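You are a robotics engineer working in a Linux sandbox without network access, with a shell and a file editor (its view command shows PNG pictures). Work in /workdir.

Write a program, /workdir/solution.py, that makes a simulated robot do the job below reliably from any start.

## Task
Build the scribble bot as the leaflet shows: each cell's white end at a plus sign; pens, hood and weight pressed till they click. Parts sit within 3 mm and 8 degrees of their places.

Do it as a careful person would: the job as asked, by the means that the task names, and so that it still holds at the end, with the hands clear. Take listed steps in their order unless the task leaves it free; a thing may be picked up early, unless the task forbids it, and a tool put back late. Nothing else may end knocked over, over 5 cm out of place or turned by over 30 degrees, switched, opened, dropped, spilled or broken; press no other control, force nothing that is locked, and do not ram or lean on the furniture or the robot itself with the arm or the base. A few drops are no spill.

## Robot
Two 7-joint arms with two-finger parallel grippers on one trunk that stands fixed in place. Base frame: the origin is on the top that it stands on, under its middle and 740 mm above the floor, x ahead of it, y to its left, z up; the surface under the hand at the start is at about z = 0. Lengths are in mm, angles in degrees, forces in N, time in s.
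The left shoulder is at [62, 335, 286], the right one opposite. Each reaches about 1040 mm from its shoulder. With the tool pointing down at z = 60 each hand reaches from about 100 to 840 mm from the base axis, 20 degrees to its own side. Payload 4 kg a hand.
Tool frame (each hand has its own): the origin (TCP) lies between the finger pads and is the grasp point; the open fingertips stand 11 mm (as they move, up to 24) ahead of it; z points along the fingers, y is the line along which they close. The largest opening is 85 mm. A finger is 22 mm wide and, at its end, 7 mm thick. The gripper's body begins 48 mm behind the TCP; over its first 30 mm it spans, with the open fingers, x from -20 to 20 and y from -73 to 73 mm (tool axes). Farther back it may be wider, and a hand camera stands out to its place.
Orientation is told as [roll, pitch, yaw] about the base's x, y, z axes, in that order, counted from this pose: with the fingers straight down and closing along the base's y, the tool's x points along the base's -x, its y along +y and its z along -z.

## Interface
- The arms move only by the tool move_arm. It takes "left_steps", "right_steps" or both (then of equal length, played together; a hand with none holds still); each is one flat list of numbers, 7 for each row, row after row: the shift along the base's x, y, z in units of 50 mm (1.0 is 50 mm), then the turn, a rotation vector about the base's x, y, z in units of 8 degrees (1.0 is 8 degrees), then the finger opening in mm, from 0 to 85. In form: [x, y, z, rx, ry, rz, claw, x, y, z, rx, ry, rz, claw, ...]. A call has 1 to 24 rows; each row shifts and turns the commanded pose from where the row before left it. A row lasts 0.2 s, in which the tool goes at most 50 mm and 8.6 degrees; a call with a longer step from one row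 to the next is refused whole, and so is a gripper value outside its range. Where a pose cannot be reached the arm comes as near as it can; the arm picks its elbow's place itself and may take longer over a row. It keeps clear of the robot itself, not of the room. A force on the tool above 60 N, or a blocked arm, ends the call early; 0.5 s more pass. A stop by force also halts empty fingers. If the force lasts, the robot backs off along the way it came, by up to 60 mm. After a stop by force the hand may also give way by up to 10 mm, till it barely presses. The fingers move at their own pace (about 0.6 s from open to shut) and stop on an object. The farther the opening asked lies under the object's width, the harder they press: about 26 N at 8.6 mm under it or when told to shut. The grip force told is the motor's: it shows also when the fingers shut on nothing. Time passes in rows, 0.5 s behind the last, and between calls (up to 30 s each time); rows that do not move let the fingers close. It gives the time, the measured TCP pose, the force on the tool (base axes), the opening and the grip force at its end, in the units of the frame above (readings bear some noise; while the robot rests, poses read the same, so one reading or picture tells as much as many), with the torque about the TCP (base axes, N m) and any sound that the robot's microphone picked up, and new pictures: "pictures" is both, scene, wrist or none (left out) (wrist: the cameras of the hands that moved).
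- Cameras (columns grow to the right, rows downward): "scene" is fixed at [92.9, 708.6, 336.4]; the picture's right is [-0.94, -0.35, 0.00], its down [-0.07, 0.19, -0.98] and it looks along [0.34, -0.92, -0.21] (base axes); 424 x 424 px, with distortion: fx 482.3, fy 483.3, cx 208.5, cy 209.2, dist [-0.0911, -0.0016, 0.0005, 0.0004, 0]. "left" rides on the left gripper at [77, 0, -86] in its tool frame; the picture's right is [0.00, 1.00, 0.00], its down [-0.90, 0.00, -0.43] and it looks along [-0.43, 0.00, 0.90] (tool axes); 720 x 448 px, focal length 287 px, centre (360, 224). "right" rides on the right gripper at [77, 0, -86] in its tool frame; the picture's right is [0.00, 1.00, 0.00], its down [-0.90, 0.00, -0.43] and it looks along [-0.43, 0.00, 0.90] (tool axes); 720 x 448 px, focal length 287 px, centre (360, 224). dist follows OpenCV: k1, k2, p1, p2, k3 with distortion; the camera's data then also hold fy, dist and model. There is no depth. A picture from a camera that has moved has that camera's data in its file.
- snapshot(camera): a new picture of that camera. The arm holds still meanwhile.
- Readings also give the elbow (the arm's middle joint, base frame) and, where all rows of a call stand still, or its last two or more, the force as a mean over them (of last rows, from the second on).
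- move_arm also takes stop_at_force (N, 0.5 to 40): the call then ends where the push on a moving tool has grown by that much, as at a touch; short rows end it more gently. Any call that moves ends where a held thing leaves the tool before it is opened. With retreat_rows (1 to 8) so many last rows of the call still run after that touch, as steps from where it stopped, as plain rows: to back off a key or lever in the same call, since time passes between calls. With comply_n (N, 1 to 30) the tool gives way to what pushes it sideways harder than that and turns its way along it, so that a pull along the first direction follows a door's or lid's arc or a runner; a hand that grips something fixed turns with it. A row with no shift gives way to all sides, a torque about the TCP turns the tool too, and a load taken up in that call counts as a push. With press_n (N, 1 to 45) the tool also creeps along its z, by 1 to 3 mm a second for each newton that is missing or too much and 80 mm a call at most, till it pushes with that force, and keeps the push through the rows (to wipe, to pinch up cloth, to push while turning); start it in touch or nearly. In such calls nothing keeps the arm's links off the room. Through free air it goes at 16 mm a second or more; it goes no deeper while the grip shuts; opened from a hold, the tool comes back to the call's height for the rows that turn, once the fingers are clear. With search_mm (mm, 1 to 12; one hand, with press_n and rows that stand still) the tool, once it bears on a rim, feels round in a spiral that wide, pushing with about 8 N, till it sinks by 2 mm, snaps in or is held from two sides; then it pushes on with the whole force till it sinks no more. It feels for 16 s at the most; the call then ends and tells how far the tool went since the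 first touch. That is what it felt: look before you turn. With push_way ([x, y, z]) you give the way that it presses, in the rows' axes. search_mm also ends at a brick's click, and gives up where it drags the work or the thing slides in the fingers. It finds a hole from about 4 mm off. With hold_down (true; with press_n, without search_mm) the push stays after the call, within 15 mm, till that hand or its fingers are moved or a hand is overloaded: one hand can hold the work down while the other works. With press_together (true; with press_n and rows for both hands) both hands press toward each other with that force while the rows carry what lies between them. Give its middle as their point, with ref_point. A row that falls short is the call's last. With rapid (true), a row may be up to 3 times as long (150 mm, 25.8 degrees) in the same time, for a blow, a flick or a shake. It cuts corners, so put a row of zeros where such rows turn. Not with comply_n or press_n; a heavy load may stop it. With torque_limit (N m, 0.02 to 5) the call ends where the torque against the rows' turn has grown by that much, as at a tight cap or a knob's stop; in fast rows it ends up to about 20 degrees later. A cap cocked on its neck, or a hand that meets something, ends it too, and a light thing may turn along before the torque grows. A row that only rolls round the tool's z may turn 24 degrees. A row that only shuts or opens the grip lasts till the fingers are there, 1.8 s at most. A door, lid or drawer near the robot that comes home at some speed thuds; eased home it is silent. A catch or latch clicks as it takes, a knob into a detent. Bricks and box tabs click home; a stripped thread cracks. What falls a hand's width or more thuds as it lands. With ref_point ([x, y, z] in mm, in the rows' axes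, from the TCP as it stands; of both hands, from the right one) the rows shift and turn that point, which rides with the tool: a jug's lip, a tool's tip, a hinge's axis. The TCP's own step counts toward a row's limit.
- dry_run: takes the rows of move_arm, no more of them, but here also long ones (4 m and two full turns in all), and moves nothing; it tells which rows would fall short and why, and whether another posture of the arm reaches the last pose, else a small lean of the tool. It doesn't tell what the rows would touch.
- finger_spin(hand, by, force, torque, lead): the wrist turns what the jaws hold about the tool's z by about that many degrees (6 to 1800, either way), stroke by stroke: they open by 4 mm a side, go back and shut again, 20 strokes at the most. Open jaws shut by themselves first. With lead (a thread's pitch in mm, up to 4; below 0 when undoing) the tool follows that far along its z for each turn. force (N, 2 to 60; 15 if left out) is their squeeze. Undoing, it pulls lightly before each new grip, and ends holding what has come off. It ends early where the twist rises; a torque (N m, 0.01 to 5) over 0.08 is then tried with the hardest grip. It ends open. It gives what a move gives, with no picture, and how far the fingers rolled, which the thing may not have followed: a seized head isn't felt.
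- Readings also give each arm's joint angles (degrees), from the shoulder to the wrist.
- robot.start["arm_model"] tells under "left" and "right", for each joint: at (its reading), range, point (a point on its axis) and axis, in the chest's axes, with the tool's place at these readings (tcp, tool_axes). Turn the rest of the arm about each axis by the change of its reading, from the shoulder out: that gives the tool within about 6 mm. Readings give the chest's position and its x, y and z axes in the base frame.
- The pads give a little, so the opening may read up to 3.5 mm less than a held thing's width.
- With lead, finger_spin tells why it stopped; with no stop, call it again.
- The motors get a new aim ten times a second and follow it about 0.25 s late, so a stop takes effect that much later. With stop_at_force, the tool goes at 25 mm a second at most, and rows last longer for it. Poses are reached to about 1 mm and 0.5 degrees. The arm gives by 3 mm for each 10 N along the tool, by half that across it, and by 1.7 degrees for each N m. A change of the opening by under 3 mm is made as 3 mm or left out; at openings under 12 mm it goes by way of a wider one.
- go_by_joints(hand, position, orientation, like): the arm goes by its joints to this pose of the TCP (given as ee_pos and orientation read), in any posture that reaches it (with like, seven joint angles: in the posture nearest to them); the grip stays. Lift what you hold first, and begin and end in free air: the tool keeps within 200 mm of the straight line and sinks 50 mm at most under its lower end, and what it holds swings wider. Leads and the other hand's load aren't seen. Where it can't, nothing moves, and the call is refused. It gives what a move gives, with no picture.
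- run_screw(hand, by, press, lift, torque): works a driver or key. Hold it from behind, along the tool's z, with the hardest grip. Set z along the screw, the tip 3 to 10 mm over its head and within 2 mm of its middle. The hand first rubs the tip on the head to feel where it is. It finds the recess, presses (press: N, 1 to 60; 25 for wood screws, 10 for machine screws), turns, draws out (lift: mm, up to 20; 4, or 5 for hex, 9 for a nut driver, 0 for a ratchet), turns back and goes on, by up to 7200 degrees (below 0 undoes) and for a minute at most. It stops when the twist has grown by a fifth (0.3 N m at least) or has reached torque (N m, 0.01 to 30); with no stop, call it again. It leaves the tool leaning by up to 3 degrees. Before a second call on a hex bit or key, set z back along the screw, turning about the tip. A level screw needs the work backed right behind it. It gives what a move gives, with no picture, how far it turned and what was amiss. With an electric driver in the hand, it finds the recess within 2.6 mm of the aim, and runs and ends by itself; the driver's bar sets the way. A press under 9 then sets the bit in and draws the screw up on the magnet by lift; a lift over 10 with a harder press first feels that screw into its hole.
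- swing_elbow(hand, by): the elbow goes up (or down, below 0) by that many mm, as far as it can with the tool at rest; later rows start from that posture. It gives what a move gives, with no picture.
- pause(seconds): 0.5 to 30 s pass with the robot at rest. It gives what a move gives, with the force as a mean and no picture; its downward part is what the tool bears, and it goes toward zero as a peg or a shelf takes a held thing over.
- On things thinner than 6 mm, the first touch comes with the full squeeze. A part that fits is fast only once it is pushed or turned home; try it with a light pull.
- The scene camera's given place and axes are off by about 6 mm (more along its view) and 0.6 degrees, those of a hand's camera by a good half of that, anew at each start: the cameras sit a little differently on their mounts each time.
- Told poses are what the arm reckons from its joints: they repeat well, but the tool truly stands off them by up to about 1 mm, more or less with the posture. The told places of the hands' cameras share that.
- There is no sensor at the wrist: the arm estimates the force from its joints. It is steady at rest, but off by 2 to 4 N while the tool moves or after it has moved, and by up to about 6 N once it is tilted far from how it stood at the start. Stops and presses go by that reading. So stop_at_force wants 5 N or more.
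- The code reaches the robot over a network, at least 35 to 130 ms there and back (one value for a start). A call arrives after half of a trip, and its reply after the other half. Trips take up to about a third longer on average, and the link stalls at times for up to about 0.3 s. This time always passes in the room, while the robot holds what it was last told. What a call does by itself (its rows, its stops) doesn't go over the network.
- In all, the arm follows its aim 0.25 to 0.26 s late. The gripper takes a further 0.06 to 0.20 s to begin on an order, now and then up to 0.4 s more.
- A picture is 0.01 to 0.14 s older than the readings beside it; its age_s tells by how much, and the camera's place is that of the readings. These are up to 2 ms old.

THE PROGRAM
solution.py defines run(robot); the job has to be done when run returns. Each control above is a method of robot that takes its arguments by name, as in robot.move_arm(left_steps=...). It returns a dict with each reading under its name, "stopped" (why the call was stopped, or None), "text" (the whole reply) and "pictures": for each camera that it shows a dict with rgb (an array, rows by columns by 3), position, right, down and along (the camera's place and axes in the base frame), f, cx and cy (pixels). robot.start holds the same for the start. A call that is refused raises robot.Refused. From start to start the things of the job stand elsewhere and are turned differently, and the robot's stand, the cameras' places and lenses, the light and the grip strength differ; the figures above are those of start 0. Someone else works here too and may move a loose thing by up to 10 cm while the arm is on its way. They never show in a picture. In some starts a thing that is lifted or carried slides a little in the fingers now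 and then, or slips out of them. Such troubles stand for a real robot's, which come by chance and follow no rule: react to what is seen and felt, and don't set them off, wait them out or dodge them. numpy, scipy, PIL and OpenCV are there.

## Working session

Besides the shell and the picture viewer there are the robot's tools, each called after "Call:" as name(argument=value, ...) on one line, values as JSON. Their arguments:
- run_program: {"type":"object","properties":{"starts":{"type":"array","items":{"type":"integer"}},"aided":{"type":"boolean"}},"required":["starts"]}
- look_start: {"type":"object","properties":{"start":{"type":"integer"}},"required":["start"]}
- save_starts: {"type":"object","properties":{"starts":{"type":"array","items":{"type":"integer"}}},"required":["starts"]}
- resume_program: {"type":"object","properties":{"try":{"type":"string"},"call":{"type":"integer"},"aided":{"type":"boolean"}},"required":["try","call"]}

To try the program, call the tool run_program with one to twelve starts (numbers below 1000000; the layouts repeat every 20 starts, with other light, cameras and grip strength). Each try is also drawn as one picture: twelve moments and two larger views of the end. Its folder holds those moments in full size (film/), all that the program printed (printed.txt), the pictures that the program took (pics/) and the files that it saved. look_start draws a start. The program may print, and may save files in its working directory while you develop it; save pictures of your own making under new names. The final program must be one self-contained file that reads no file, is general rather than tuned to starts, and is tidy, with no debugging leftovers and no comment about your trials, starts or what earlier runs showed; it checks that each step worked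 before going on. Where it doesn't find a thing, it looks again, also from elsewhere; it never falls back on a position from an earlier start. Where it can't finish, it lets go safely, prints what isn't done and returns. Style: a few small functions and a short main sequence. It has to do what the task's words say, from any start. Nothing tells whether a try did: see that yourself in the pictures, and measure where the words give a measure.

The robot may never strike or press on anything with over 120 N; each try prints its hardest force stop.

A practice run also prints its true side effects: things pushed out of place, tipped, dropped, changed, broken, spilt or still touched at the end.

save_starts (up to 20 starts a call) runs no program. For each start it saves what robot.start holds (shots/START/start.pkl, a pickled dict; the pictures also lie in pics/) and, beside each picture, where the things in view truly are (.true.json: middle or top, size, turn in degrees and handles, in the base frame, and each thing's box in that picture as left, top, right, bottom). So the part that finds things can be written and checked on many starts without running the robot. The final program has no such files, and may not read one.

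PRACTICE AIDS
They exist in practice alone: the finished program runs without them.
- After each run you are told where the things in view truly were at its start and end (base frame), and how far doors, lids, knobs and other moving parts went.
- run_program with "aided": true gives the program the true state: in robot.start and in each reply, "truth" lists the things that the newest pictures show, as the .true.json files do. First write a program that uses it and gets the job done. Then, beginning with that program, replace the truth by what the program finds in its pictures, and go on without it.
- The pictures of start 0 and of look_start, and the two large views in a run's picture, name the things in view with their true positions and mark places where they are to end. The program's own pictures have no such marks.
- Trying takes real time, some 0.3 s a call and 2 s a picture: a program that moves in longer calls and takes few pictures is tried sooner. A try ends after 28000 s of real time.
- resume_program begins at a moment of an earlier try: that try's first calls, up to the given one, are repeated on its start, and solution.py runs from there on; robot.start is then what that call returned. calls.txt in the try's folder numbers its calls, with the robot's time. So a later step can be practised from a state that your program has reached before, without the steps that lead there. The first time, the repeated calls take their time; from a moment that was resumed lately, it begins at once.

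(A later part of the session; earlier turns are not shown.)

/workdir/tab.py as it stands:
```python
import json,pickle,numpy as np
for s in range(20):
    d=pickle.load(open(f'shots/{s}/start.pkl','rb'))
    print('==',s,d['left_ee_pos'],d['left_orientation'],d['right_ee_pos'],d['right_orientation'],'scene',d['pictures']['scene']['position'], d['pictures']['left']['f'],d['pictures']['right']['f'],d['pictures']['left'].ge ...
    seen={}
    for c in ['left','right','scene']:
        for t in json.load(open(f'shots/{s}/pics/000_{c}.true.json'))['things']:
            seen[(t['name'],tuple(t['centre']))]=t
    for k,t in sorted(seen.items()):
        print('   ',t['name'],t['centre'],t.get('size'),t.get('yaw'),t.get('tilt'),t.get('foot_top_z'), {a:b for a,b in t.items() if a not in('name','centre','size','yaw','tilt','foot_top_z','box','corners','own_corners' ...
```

View /workdir/v/m0.png

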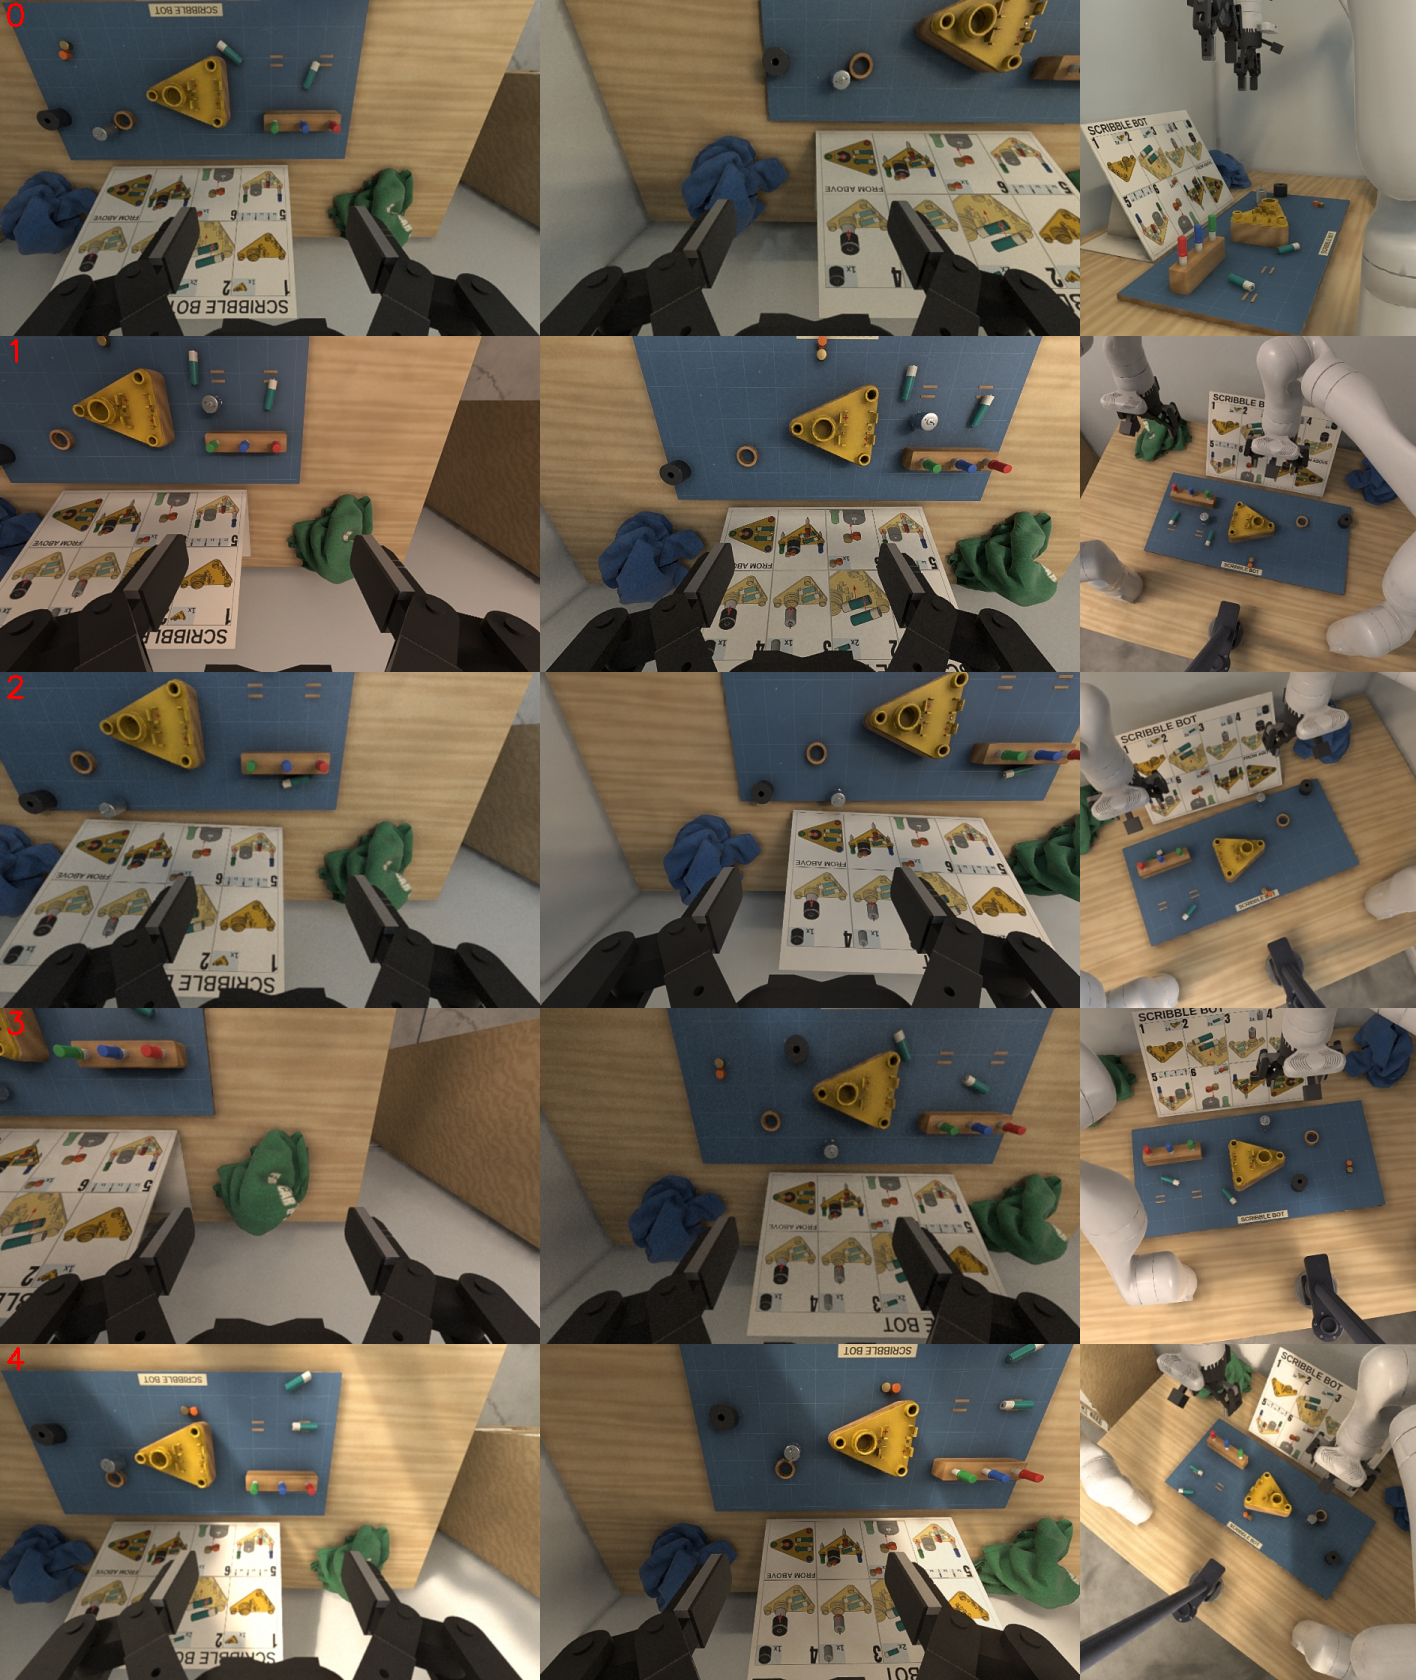

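View /workdir/v/m1.png

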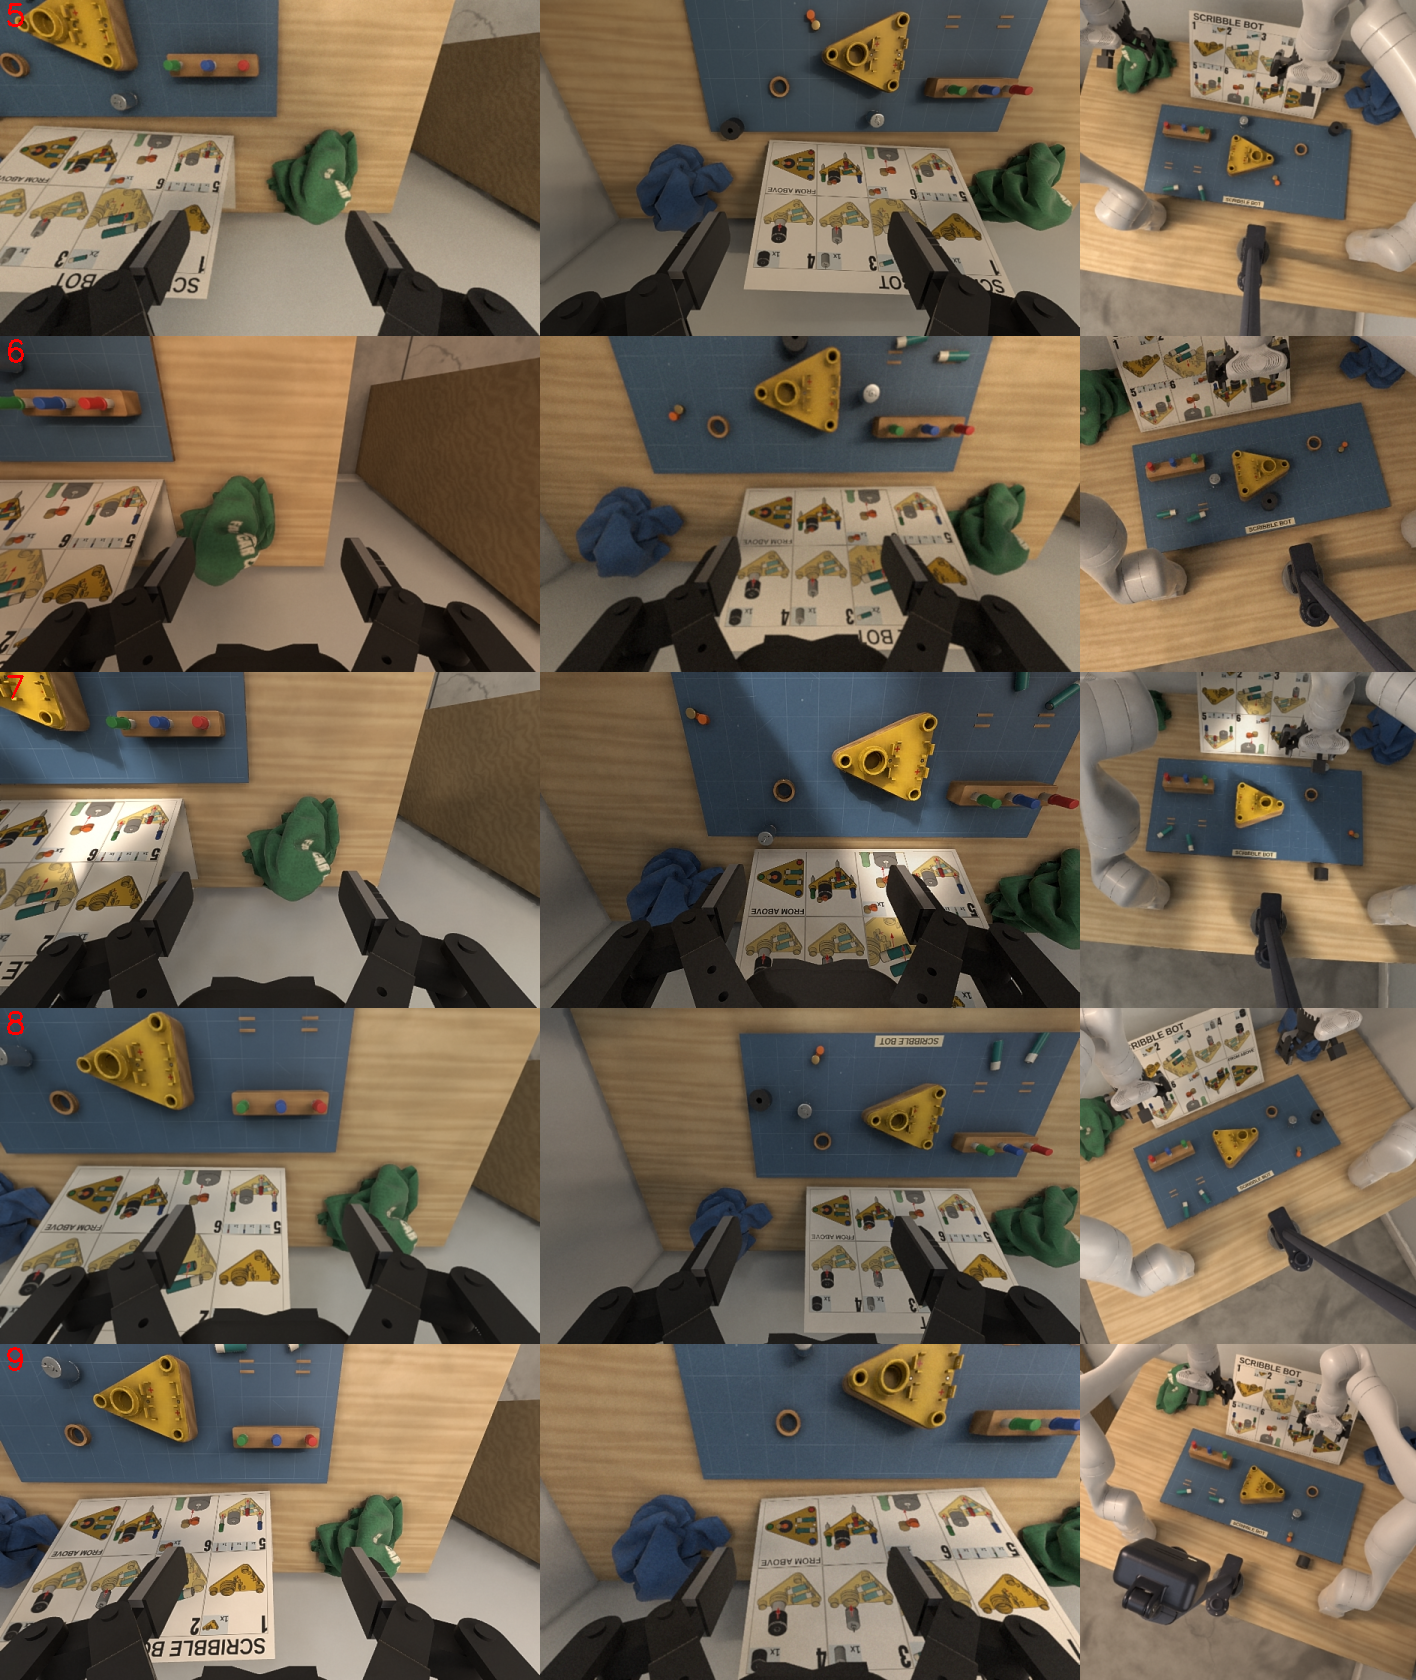

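View /workdir/v/m2.png

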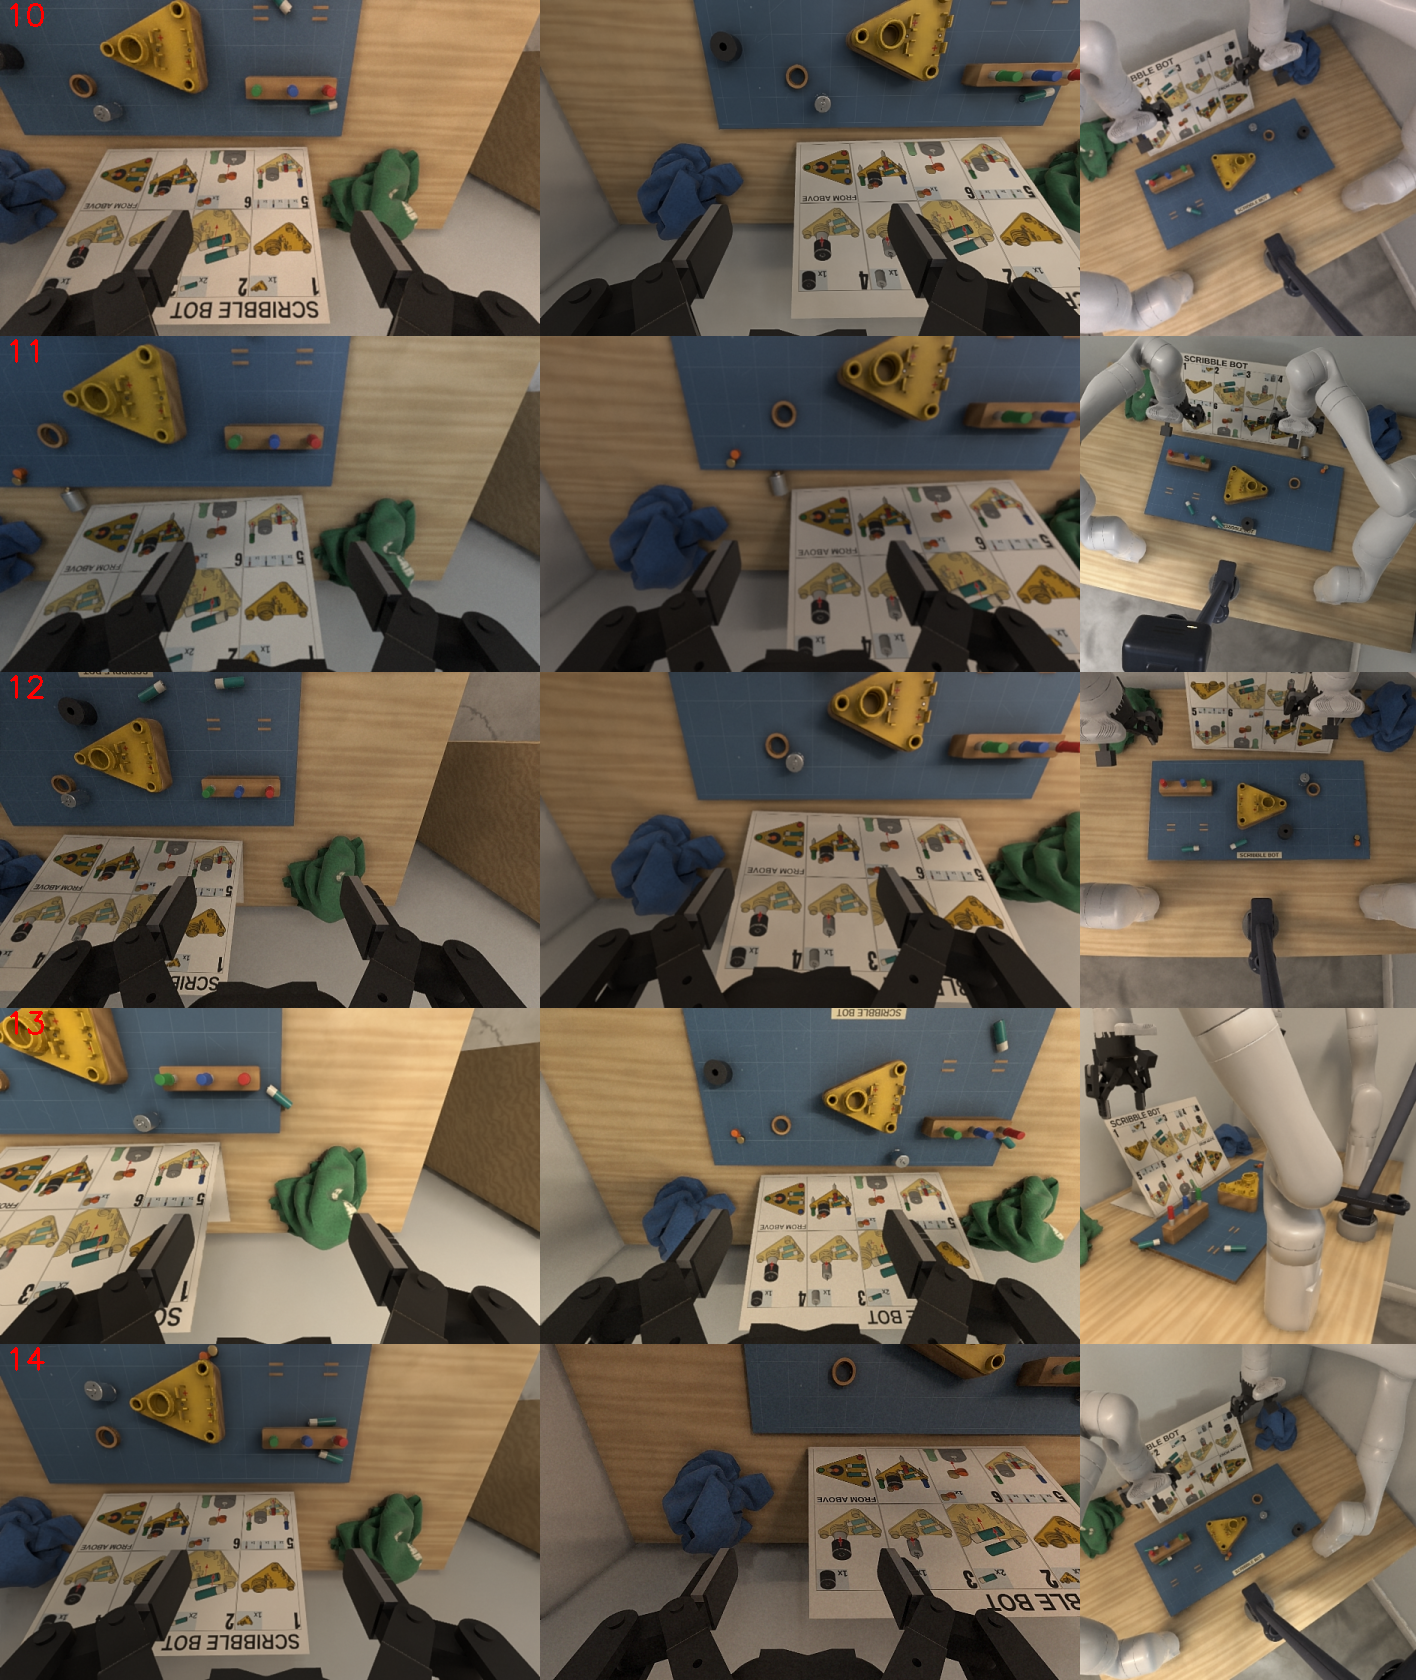

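View /workdir/v/m3.png

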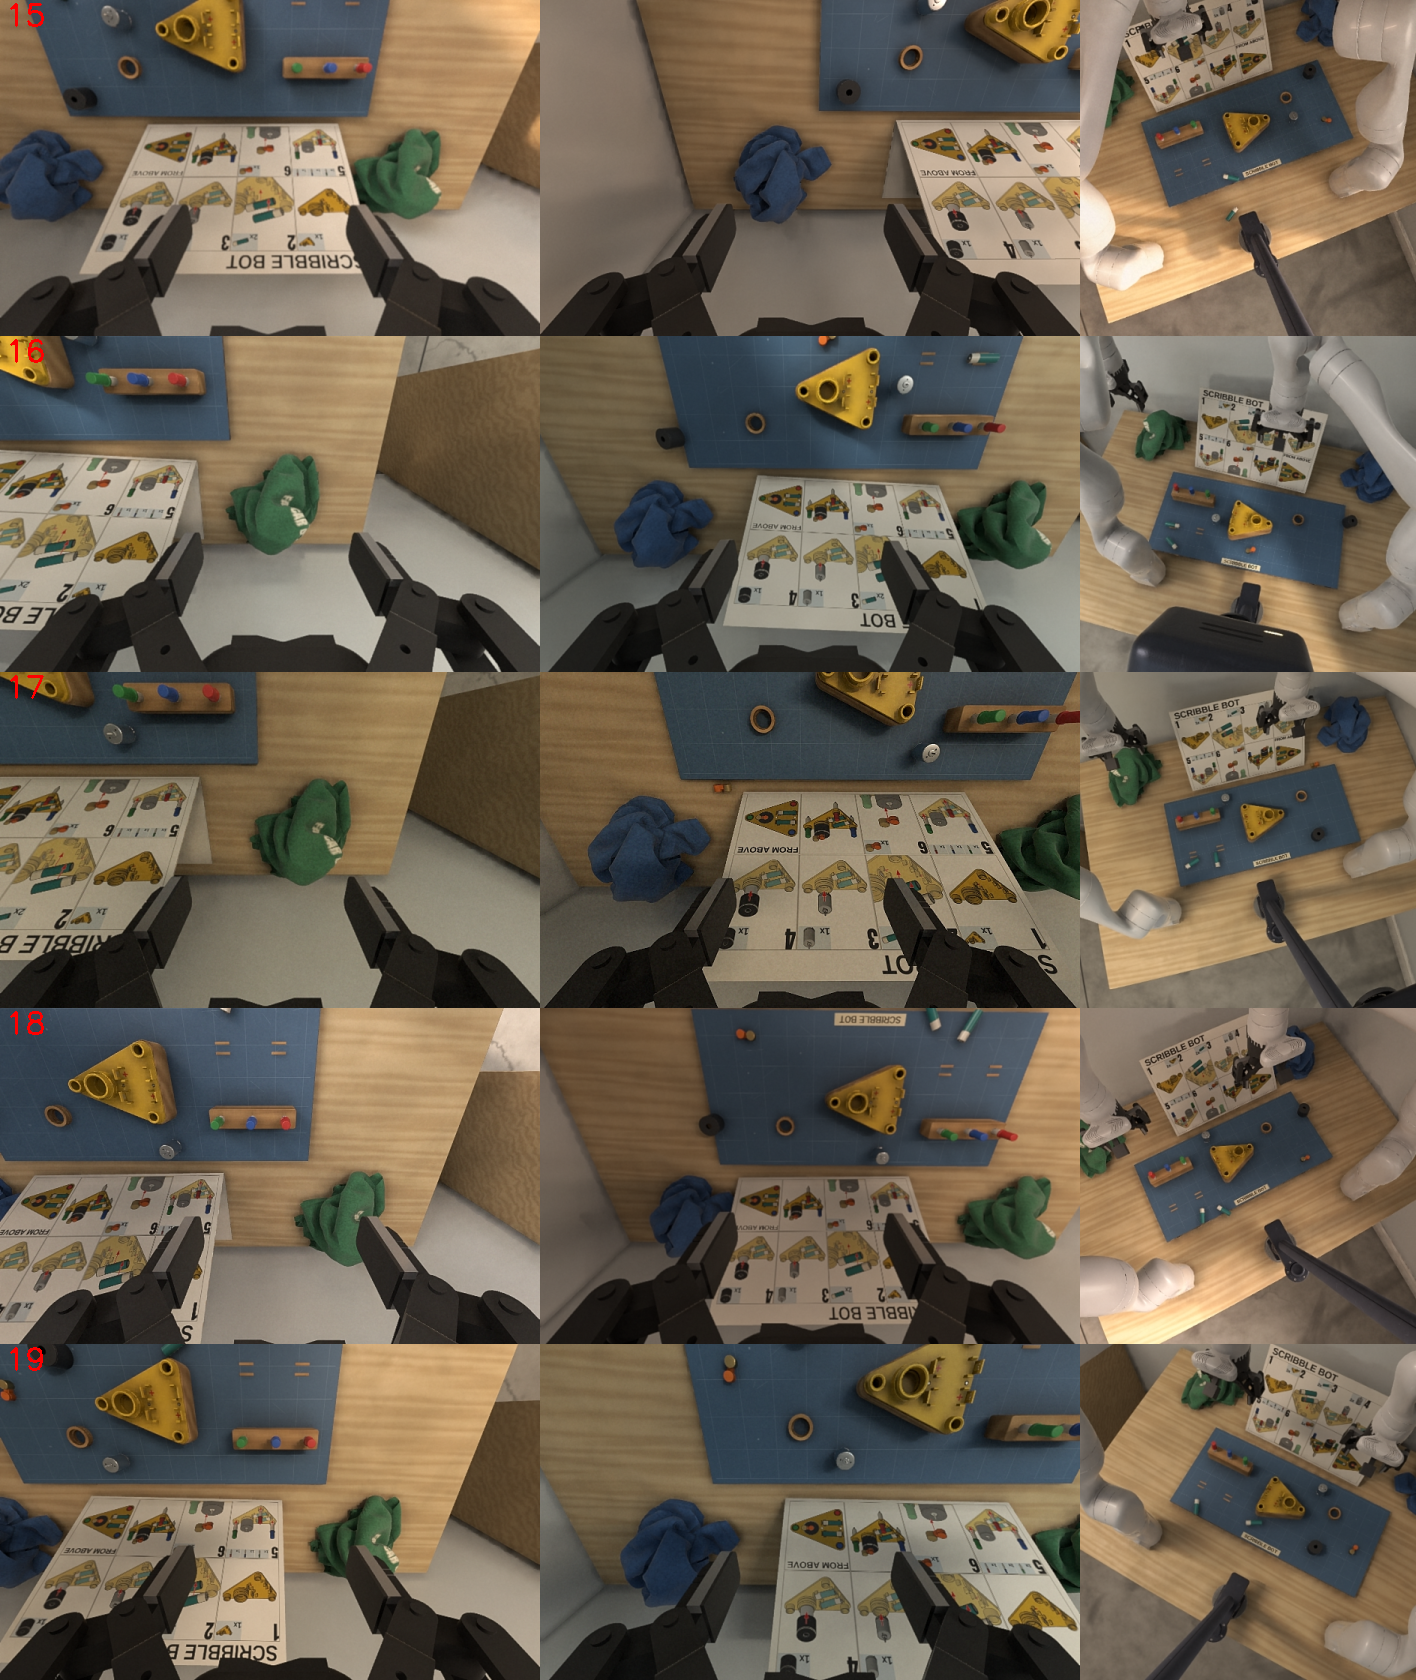

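```bash
cd /workdir
python3 - <<'E'
import pickle,numpy as np
from scipy.spatial.transform import Rotation as Ro
R0=np.diag([-1.,1,-1])
for s in range(20):
    d=pickle.load(open(f'/workdir/shots/{s}/start.pkl','rb'))
    o=''
    for h in ['left','right']:
        R=Ro.from_euler('xyz',d[h+'_orientation'],degrees=True).as_matrix()@R0
        p=d['pictures'][h]
        o+=f"{h} {np.round(R.T@(p['position']-d[h+'_ee_pos']),1)} {np.round(R.T@p['along'],3)} {np.round(R.T@p['right'],3)} {p['f']} {p['cx']} {p['cy']} | "
    print(s,o)
E
cat > dev0.py <<'E'
import numpy as np, cv2, json, pickle
from scipy.spatial.transform import Rotation as Ro
R0=np.diag([-1.,1,-1])
def rot(r=0,p=0,y=0): return Ro.from_euler('xyz',[r,p,y],degrees=True).as_matrix()@R0
class Arm:
    def __init__(s,robot,h):
        s.r=robot; s.h=h; s.take(robot.start); s.g=85.; s.sync()
    def take(s,d):
        s.d=d; s.p=np.array(d[s.h+'_ee_pos']); s.R=rot(*d[s.h+'_orientation']); s.F=np.array(d[s.h+'_wrist_force']); s.w=d[s.h+'_grip_width']
    def sync(s): s.cp=s.p.copy(); s.cR=s.R.copy()
    def go(s,p=None,R=None,g=None,step=45,n=1,pictures=None,**kw):
        p=s.cp if p is None else np.array(p,float); R=s.cR if R is None else R
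        if g is not None: s.g=g
        dp=p-s.cp; dr=np.degrees(Ro.from_matrix(R@s.cR.T).as_rotvec())
        n=int(max(n,np.ceil(np.linalg.norm(dp)/step),np.ceil(np.linalg.norm(dr)/8)))
        row=[float(v) for v in [*(dp/n/50),*(dr/n/8),s.g]]
        while n>0:
            k=min(n,24); n-=k
            a=dict(kw)
            if pictures and n==0: a['pictures']=pictures
            d=s.r.move_arm(**{s.h+'_steps':row*k},**a); s.take(d)
            if d['stopped']: break
        s.cp=p; s.cR=R
        if d['stopped'] or 'press_n' in kw or 'comply_n' in kw: s.sync()
        extra=[l for l in d['text'].split('\n') if not l.startswith(('left_','right_','chest','t:','pictures'))]
        print(f"{s.h} t={d['t']} want {np.round(p,1)} at {s.p} {d[s.h+'_orientation']} F {s.F} w {s.w} gf {d[s.h+'_grip_force']} stop {d['stopped']} {extra}")
        return d
    def shot(s,name):
        d=s.r.snapshot(camera=s.h); P=d['pictures'][s.h]
        cv2.imwrite(name+'.png',P['rgb'][...,::-1]); pickle.dump({'pic':P,'p':s.p,'R':s.R,'truth':d.get('truth')},open(name+'.pkl','wb'))
        return P
E
cat dev0.py > solution.py; cat >> solution.py <<'E'
def run(robot):
    L=Arm(robot,'left'); Rr=Arm(robot,'right')
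    print(json.dumps(robot.start.get('truth'))[:300])
    Rr.go([400,-420,330])
    # leaflet
    for i,(y,z,x) in enumerate([(40,230,500),(-60,230,500),(-160,230,500),(-160,120,440),(-60,120,440),(40,120,440)]):
        L.go([x,y,z+20],rot(0,-45,0)); L.shot(f'leaf{i}')
    L.go([360,0,250],rot())
    d=L.go([360,-57,130]); L.shot('deck0'); print(d['text']); print(d.keys())
    L.go([390,-57,130],rot(0,25,0)); L.shot('deck1')
    L.go([330,0,130],rot(0,0,-90)); L.shot('deck2')
    L.go([330,-100,130],rot(0,0,90)); L.shot('deck3')
    L.go([330,100,200],rot(0,0,0))
    L.go([310,177,70],rot(0,0,0)); L.shot('cell0')
    L.go([330,160,130],rot(0,-30,0)); L.shot('pens0')
    L.go([330,260,300],rot(0,0,0))
    Rr.go([410,-245,110]); Rr.shot('motor0')
    Rr.go([380,-245,100],rot(0,-40,0)); Rr.shot('motor1')
    Rr.go([390,-348,90],rot()); Rr.shot('hood0')
    Rr.go([360,-348,80],rot(0,-40,0)); Rr.shot('hood1')
    Rr.go([265,-282,80],rot()); Rr.go([275,-282,55]); Rr.shot('weight0')
    Rr.go([245,-282,55],rot(0,-30,60)); Rr.shot('weight1')
    Rr.go([300,-282,250],rot())
E
```

```text
0 left [ 76.4   1.  -86.7] [-0.431 -0.     0.903] [-0.001  1.    -0.   ] 286.7 360.0 224.0 | right [ 77.1  -0.2 -87.3] [-0.431  0.     0.902] [-0.  1. -0.] 286.7 360.0 224.0 | 
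1 left [ 77.5   0.6 -86.7] [-0.429  0.     0.903] [-0.  1. -0.] 286.7 360.0 224.0 | right [ 76.9  -0.4 -87.1] [-0.429  0.     0.903] [-0.  1. -0.] 286.7 360.0 224.0 | 
2 left [ 76.1   0.6 -86.8] [-0.43   0.002  0.903] [ 0.001  1.    -0.002] 286.7 360.0 224.0 | right [ 76.9   0.2 -86.8] [-0.431  0.     0.903] [-0.001  1.    -0.001] 286.7 360.0 224.0 | 
3 left [ 77.9  -0.3 -86.9] [-0.431 -0.     0.902] [-0.001  1.    -0.   ] 286.7 360.0 224.0 | right [ 76.4  -0.1 -87.2] [-0.431 -0.     0.902] [-0.001  1.    -0.   ] 286.7 360.0 224.0 | 
4 left [ 77.4  -0.8 -87.1] [-0.43  -0.001  0.903] [-0.001  1.     0.   ] 286.7 360.0 224.0 | right [ 76.8   0.3 -87.3] [-0.429 -0.001  0.903] [-0.002  1.     0.   ] 286.7 360.0 224.0 | 
5 left [ 75.5   0.  -86.9] [-0.43   0.     0.903] [-0.  1. -0.] 286.7 360.0 224.0 | right [ 77.2  -0.1 -87.5] [-0.43   0.001  0.903] [ 0.001  1.    -0.   ] 286.7 360.0 224.0 | 
6 left [ 76.    0.2 -87.2] [-0.428 -0.     0.904] [-0.001  1.     0.   ] 286.7 360.0 224.0 | right [ 76.9   0.1 -87.2] [-0.429 -0.     0.903] [-0.001  1.    -0.   ] 286.7 360.0 224.0 | 
7 left [ 75.9  -0.5 -86.7] [-0.43  -0.001  0.903] [0.    1.    0.001] 286.7 360.0 224.0 | right [ 77.5   0.1 -86.8] [-0.43  -0.001  0.903] [-0.001  1.     0.   ] 286.7 360.0 224.0 | 
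8 left [ 78.    1.2 -86.8] [-0.429 -0.002  0.903] [-0.002  1.     0.001] 286.7 360.0 224.0 | right [ 77.   -0.3 -87.4] [-0.428 -0.001  0.904] [-0.001  1.     0.001] 286.7 360.0 224.0 | 
9 left [ 76.2   1.1 -87.2] [-0.43  -0.002  0.903] [-0.     1.     0.002] 286.7 360.0 224.0 | right [ 77.1  -0.1 -87.3] [-0.431 -0.001  0.902] [0.    1.    0.002] 286.7 360.0 224.0 | 
10 left [ 77.2  -0.8 -87.1] [-0.431  0.001  0.902] [ 0.     1.    -0.001] 286.7 360.0 224.0 | right [ 76.8   0.3 -87.5] [-0.43   0.001  0.903] [ 0.     1.    -0.002] 286.7 360.0 224.0 | 
11 left [ 76.    0.4 -86.9] [-0.43  -0.     0.903] [-0.  1.  0.] 286.7 360.0 224.0 | right [ 77.1   0.2 -87.1] [-0.431 -0.     0.902] [0.001 1.    0.   ] 286.7 360.0 224.0 | 
12 left [ 76.8   1.1 -87.4] [-0.428  0.001  0.904] [ 0.     1.    -0.001] 286.7 360.0 224.0 | right [ 76.7   0.  -87.2] [-0.429  0.     0.904] [ 0.  1. -0.] 286.7 360.0 224.0 | 
13 left [ 76.3   0.6 -87. ] [-0.43  -0.001  0.903] [-0.002  1.     0.   ] 286.7 360.0 224.0 | right [ 77.   -0.1 -87.1] [-0.43  -0.001  0.903] [-0.001  1.     0.   ] 286.7 360.0 224.0 | 
14 left [ 76.4  -0.5 -86.8] [-0.43  -0.001  0.903] [0.    1.    0.001] 286.7 360.0 224.0 | right [ 76.5   0.3 -86.7] [-0.43  -0.001  0.903] [0.001 1.    0.001] 286.7 360.0 224.0 | 
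15 left [ 77.4  -0.5 -86.8] [-0.43  -0.001  0.903] [-0.001  1.     0.001] 286.7 360.0 224.0 | right [ 76.8  -0.  -86.7] [-0.431 -0.     0.903] [-0.  1.  0.] 286.7 360.0 224.0 | 
16 left [ 77.    0.7 -86.3] [-0.43   0.     0.903] [-0.     1.    -0.001] 286.7 360.0 224.0 | right [ 77.4  -0.1 -87.4] [-0.429  0.     0.903] [ 0.     1.    -0.001] 286.7 360.0 224.0 | 
17 left [ 77.2  -0.6 -86.6] [-0.43   0.     0.903] [ 0.  1. -0.] 286.7 360.0 224.0 | right [ 76.7  -0.1 -87.4] [-0.432  0.     0.902] [0.001 1.    0.   ] 286.7 360.0 224.0 | 
18 left [ 77.8  -1.  -87. ] [-0.432 -0.001  0.902] [0.    1.    0.001] 286.7 360.0 224.0 | right [ 76.4   0.2 -87.2] [-0.431 -0.     0.902] [-0.001  1.     0.   ] 286.7 360.0 224.0 | 
19 left [ 77.9   0.9 -87. ] [-0.429 -0.     0.903] [0. 1. 0.] 286.7 360.0 224.0 | right [ 76.5  -0.4 -87.4] [-0.43  -0.001  0.903] [-0.001  1.     0.   ] 286.7 360.0 224.0 | 
```

Call:
run_program(starts=[0], aided=true)

```text
start 0: the program ran to its end; ended at 52 s after 42 calls; force stops 0; side effects: none; picture: runs/003_start0/film.png
truly, at the start (base frame, mm): round cell middle [300.0, 177.0, 19.0], turned 159.0 degrees; round cell middle [261.0, 22.0, 19.0], turned -129.0 degrees; shaker motor middle [405.0, -245.0, 41.0], turned -164.0 degrees; red felt pen middle [385.0, 215.0, 57.0], turned -90.0 degrees; blue felt pen middle [385.0, 160.0, 57.0], turned -90.0 degrees; green felt pen middle [385.0, 105.0, 57.0], turned -90.0 degrees; motor hood middle [380.0, -348.0, 29.0], turned 31.0 degrees; wobble weight middle [255.0, -282.0, 18.0], turned 150.0 degrees; bot deck middle [330.0, -57.0, 71.0], turned -90.0 degrees; bot leaflet middle [595.0, -71.0, 133.0], turned -90.0 degrees; blue club t-shirt middle [620.0, -462.0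, 37.0], its own corners (two of the hem, then the upper outer ends) [[633.0, -529.0, 2.0], [602.0, -485.0, 2.0], [611.0, -352.0, 1.0], [684.0, -476.0, 5.0]], the middle of its top edge [627.0, -425.0, 56.0], 17% lying open; blue project board middle [330.0, -50.0, 31.0], turned -90.0 degrees
truly, at the end (base frame, mm): round cell middle [300.0, 177.0, 19.0], turned 159.0 degrees; round cell middle [261.0, 22.0, 19.0], turned -129.0 degrees; shaker motor middle [405.0, -245.0, 41.0], turned -164.0 degrees; red felt pen middle [385.0, 215.0, 57.0], turned -90.0 degrees; blue felt pen middle [385.0, 160.0, 57.0], turned -90.0 degrees; green felt pen middle [385.0, 105.0, 57.0], turned -90.0 degrees; motor hood middle [380.0, -348.0, 29.0], turned 31.0 degrees; wobble weight middle [255.0, -282.0, 18.0], turned 150.0 degrees; bot deck middle [330.0, -57.0, 71.0], turned -90.0 degrees; blue project board middle [330.0, -50.0, 31.0], turned -90.0 degrees; bot leaflet middle [595.0, -71.0, 133.0], turned -90.0 degrees; green club t-shirt middle [619.0, 360.0, 35.0], its own corners (two of the hem, then the upper outer ends) [[538.0, 365.0, 2.0], [614.0, 383.0, 1.0], [635.0, 262.0, 1.0], [558.0, 433.0, 3.0]], the middle of its top edge [710.0, 308.0, 2.0], 17% lying open; blue club t-shirt middle [620.0, -462.0, 37.0], its own corners (two of the hem, then the upper outer ends) [[633.0, -529.0, 2.0], [602.0, -485.0, 2.0], [611.0, -352.0, 1.0], [684.0, -476.0, 5.0]], the middle of its top edge [627.0, -425.0, 56.0], 17% lying open
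-0.1, 0.2, -0.1] F [ 1.  -0.1  0.1] w 85.2 gf 0.2 stop None ["left joints allow a turn about the tool's z of: [100.0, -360.0]"]
left t=33.2 want [330. 160. 130.] at [331.2 160.8 130. ] [0.3, -29.7, 0.1] F [-0.4 -1.8  0.5] w 85.2 gf 0.0 stop None ["left joints allow a turn about the tool's z of: [140.0, -210.0]"]
left t=35.2 want [330. 260. 300.] at [330.5 262.4 298.8] [-0.5, -0.1, -0.2] F [0.4 0.2 0. ] w 85.2 gf 0.0 stop None ["left joints allow a turn about the tool's z of: [90.0, -340.0]"]
right t=37.2 want [ 410. -245.  110.] at [ 409.4 -244.7  109.4] [-0.1, 0.1, 0.0] F [ 0.2 -0.3  1.2] w 85.2 gf 0.1 stop None ["right joints allow a turn about the tool's z of: [360.0, -80.0]"]
right t=39.3 want [ 380. -245.  100.] at [ 390.5 -245.4  103.6] [-0.1, -25.3, 0.1] F [-0.9  2.2  2.5] w 85.2 gf 0.0 stop None ['right hand out of reach, approached as far as the arm can: row 4 (row 4: joint 4 at its end (1 is at the shoulder); short by 5.0 mm and 7.0 degrees)', "right joints allow a turn about the tool's z of: [230.0, -120.0]"]
right t=41.8 want [ 390. -348.   90.] at [ 400.7 -347.8   93.9] [0.0, 14.5, 0.0] F [-0.1  1.7  0. ] w 85.2 gf 0.0 stop None ["right joints allow a turn about the tool's z of: [360.0, -70.0]"]
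right t=44.1 want [ 360. -348.   80.] at [ 375.7 -347.9   85.5] [0.1, -18.7, 0.1] F [-0.1 -0.4  0.4] w 85.2 gf 0.0 stop None ['right hand out of reach, approached as far as the arm can: row 5 (row 5: joint 4 at its end (1 is at the shoulder); short by 5.0 mm and 7.0 degrees)', "right joints allow a turn about the tool's z of: [260.0, -90.0]"]
right t=46.0 want [ 265. -282.   80.] at [ 280.5 -282.4   85.6] [0.2, 21.0, -0.1] F [-0.3  0.  -0.4] w 85.2 gf 0.1 stop None ["right joints allow a turn about the tool's z of: [360.0, -100.0]"]
right t=46.8 want [ 275. -282.   55.] at [ 290.7 -282.2   60. ] [0.2, 21.3, -0.1] F [ 0.1  0.7 -0.4] w 85.2 gf 0.0 stop None ["right joints allow a turn about the tool's z of: [360.0, -90.0]"]
right t=49.1 want [ 245. -282.   55.] at [ 270.2 -282.    61.7] [3.3, -1.6, 45.5] F [-1.3  1.3  0.6] w 85.2 gf 0.0 stop None ['right hand out of reach, approached as far as the arm can: row 8 (row 8: joint 4 at its end (1 is at the shoulder); short by 4.0 mm and 7.0 degrees)', "right joints allow a turn about the tool's z of: [340.0, -50.0]"]
right t=51.6 want [ 300. -282.  250.] at [ 325.5 -281.5  257.1] [-4.8, 27.3, -16.2] F [ 0.2  0.8 -0.4] w 85.2 gf 0.2 stop None ["right joints allow a turn about the tool's z of: [340.0, -90.0]"]
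```

```bash
cd /workdir; ls . runs runs/003_start0; cut -c1-330 runs/003_start0/printed.txt | head -50; cat runs/003_start0/calls.txt | head -8
```

```text
.:
dev0.py
mont.py
pics
runs
shots
solution.py
start0
tab.py
v

runs:
002_start1
003_start0

runs/003_start0:
calls.txt
cell0.pkl
cell0.png
deck0.pkl
deck0.png
deck1.pkl
deck1.png
deck2.pkl
deck2.png
deck3.pkl
deck3.png
film
film.png
hood0.pkl
hood0.png
hood1.pkl
hood1.png
leaf0.pkl
leaf0.png
leaf1.pkl
leaf1.png
leaf2.pkl
leaf2.png
leaf3.pkl
leaf3.png
leaf4.pkl
leaf4.png
leaf5.pkl
leaf5.png
motor0.pkl
motor0.png
motor1.pkl
motor1.png
pens0.pkl
pens0.png
pics
printed.txt
solution.py
weight0.pkl
weight0.png
weight1.pkl
weight1.png
[{"name": "round cell", "centre": [300.0, 177.0, 19.0], "size": [50.0, 14.0, 14.0], "yaw": 159.0, "tilt": 0, "foot_top_z": [12.0, 26.0]}, {"name": "round cell", "centre": [261.0, 22.0, 19.0], "size": [50.0, 14.0, 14.0], "yaw": -129.0, "tilt": 0, "foot_top_z": [12.0, 26.0]}, {"name": "shaker motor", 
right t=1.5 want [ 400. -420.  330.] at [ 399.4 -420.2  329.5] [0.1, -0.1, 0.1] F [-0.1  2.8  1.2] w 85.2 gf 0.1 stop None ["right joints allow a turn about the tool's z of: [360.0, -50.0]"]
left t=3.7 want [500.  40. 250.] at [500.1  40.5 249.6] [0.0, -45.1, -0.1] F [ 0.1 -1.4  1.2] w 85.2 gf 0.0 stop None ["left joints allow a turn about the tool's z of: [100.0, -360.0]"]
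left t=5.0 want [500. -60. 250.] at [499.8 -60.1 249.8] [0.2, -45.1, -0.1] F [-0.3 -1.   1.1] w 85.2 gf 0.1 stop None ["left joints allow a turn about the tool's z of: [100.0, -350.0]"]
left t=6.5 want [ 500. -160.  250.] at [ 500.  -159.7  249.7] [0.2, -45.0, -0.2] F [-0.6 -1.5  2.1] w 85.2 gf 0.0 stop None ["left joints allow a turn about the tool's z of: [90.0, -340.0]"]
left t=7.9 want [ 440. -160.  140.] at [ 439.7 -160.1  139.7] [0.1, -45.1, -0.2] F [-1.1 -1.4  1. ] w 85.2 gf 0.0 stop None ["left joints allow a turn about the tool's z of: [120.0, -240.0]"]
left t=9.4 want [440. -60. 140.] at [439.5 -59.7 139.8] [0.0, -45.0, -0.1] F [-1.2 -1.8  0.6] w 85.2 gf 0.1 stop None ["left joints allow a turn about the tool's z of: [130.0, -270.0]"]
left t=10.7 want [440.  40. 140.] at [439.5  39.6 139.9] [-0.1, -45.0, -0.2] F [-1.2 -2.5  1.9] w 85.2 gf 0.0 stop None ["left joints allow a turn about the tool's z of: [140.0, -200.0]"]
left t=13.4 want [360.   0. 250.] at [ 3.601e+02 -3.000e-01  2.495e+02] [-0.1, -0.2, -0.1] F [1.6 0.1 0.8] w 85.2 gf 0.1 stop None ["left joints allow a turn about the tool's z of: [100.0, -360.0]"]
left t=14.6 want [360. -57. 130.] at [360.9 -57.3 129.1] [0.3, 0.1, 0.1] F [ 1.3  0.3 -0.1] w 85.2 gf 0.1 stop None ["left joints allow a turn about the tool's z of: [100.0, -350.0]"]
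t: 14.6
left_ee_pos: [360.9, -57.3, 129.1]
left_orientation: [0.3, 0.1, 0.1]
left_wrist_force: [1.3, 0.3, -0.1]
left_wrist_torque: [-0.1, 0.15, 0.1]
left_grip_width: 85.2
left_grip_force: 0.1
left_joint angles: [38.5, 37.4, -21.8, 91.6, 16.1, 54.4, 114.2]
left_elbow: [262.0, 176.8, 621.9]
right_ee_pos: [399.3, -420.3, 329.5]
right_orientation: [0.0, 0.0, 0.0]
right_wrist_force: [-0.2, 2.9, 1.0]
right_wrist_torque: [-0.39, 0.08, 0.07]
right_grip_width: 85.2
right_grip_force: 0.1
right_joint angles: [-73.4, 33.0, -94.8, 94.5, 32.9, 88.8, 157.0]
right_elbow: [112.1, -548.2, 641.9]
left joints allow a turn about the tool's z of: [100.0, -350.0]
chest position: [0.1, -0.2, 285.6]
chest axes: [[1.0, 0.0, 0.0], [0.0, 1.0, 0.0], [0.0, 0.0, 1.0]]
dict_keys(['stopped', 'text', 't', 'left_ee_pos', 'left_orientation', 'left_wrist_force', 'left_wrist_torque', 'left_grip_width', 'left_grip_force', 'left_joint angles', 'left_elbow', 'right_ee_pos', 'right_orientation', 'right_wrist_force', 'right_wrist_torque', 'right_grip_width', 'right_grip_force', 'right_joint angles', 'rig
left t=16.3 want [390. -57. 130.] at [390.4 -57.7 129.7] [-0.2, 24.9, -0.3] F [ 1.7  0.5 -0.3] w 85.2 gf 0.1 stop None ["left joints allow a turn about the tool's z of: [80.0, -350.0]"]
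left t=19.4 want [330.   0. 130.] at [330.6   0.4 129.2] [0.1, 0.2, -90.2] F [ 1.5 -0.1 -0.9] w 85.2 gf 0.0 stop None ["left joints allow a turn about the tool's z of: [20.0, -360.0]"]
left t=24.7 want [ 330. -100.  130.] at [330.3 -98.1 129. ] [0.2, 0.0, 90.3] F [ 0.6 -1.2 -1.6] w 85.2 gf 0.0 stop None ["left joints allow a turn about the tool's z of: [190.0, -250.0]"]
left t=27.8 want [330. 100. 200.] at [330.4 101.9 199. ] [-0.1, 0.2, -0.2] F [ 1.1 -0.5 -0.6] w 85.2 gf 0.1 stop None ["left joints allow a turn about the tool's z of: [110.0, -320.0]"]
left t=29.2 want [310. 177.  70.] at [309.8 178.4  69. ] [-0.1, 0.2, -0.1] F [ 1.  -0.1  0.1] w 85.2 gf 0.2 stop None ["left joints allow a turn about the tool's z of: [100.0, -360.0]"]
left t=33.2 want [330. 160. 130.] at [331.2 160.8 130. ] [0.3, -29.7, 0.1] F [-0.4 -1.8  0.5] w 85.2 gf 0.0 stop None ["left joints allow a turn about the tool's z of: [140.0, -210.0]"]
left t=35.2 want [330. 260. 300.] at [330.5 262.4 298.8] [-0.5, -0.1, -0.2] F [0.4 0.2 0. ] w 85.2 gf 0.0 stop None ["left joints allow a turn about the tool's z of: [90.0, -340.0]"]
right t=37.2 want [ 410. -245.  110.] at [ 409.4 -244.7  109.4] [-0.1, 0.1, 0.0] F [ 0.2 -0.3  1.2] w 85.2 gf 0.1 stop None ["right joints allow a turn about the tool's z of: [360.0, -80.0]"]
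right t=39.3 want [ 380. -245.  100.] at [ 390.5 -245.4  103.6] [-0.1, -25.3, 0.1] F [-0.9  2.2  2.5] w 85.2 gf 0.0 stop None ['right hand out of reach, approached as far as the arm can: row 4 (row 4: joint 4 at its end (1 is at the shoulder); short by 5.0 mm and 7.0 degrees)', "right joints allow a turn about the tool's z of: [
right t=41.8 want [ 390. -348.   90.] at [ 400.7 -347.8   93.9] [0.0, 14.5, 0.0] F [-0.1  1.7  0. ] w 85.2 gf 0.0 stop None ["right joints allow a turn about the tool's z of: [360.0, -70.0]"]
right t=44.1 want [ 360. -348.   80.] at [ 375.7 -347.9   85.5] [0.1, -18.7, 0.1] F [-0.1 -0.4  0.4] w 85.2 gf 0.0 stop None ['right hand out of reach, approached as far as the arm can: row 5 (row 5: joint 4 at its end (1 is at the shoulder); short by 5.0 mm and 7.0 degrees)', "right joints allow a turn about the tool's z of: [2
right t=46.0 want [ 265. -282.   80.] at [ 280.5 -282.4   85.6] [0.2, 21.0, -0.1] F [-0.3  0.  -0.4] w 85.2 gf 0.1 stop None ["right joints allow a turn about the tool's z of: [360.0, -100.0]"]
right t=46.8 want [ 275. -282.   55.] at [ 290.7 -282.2   60. ] [0.2, 21.3, -0.1] F [ 0.1  0.7 -0.4] w 85.2 gf 0.0 stop None ["right joints allow a turn about the tool's z of: [360.0, -90.0]"]
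right t=49.1 want [ 245. -282.   55.] at [ 270.2 -282.    61.7] [3.3, -1.6, 45.5] F [-1.3  1.3  0.6] w 85.2 gf 0.0 stop None ['right hand out of reach, approached as far as the arm can: row 8 (row 8: joint 4 at its end (1 is at the shoulder); short by 4.0 mm and 7.0 degrees)', "right joints allow a turn about the tool's z of: [3
right t=51.6 want [ 300. -282.  250.] at [ 325.5 -281.5  257.1] [-4.8, 27.3, -16.2] F [ 0.2  0.8 -0.4] w 85.2 gf 0.2 stop None ["right joints allow a turn about the tool's z of: [340.0, -90.0]"]
1 1.5 s move_arm
2 3.7 s move_arm
3 3.8 s snapshot
4 5.0 s move_arm
5 5.1 s snapshot
6 6.5 s move_arm
7 6.6 s snapshot
8 7.9 s move_arm
```

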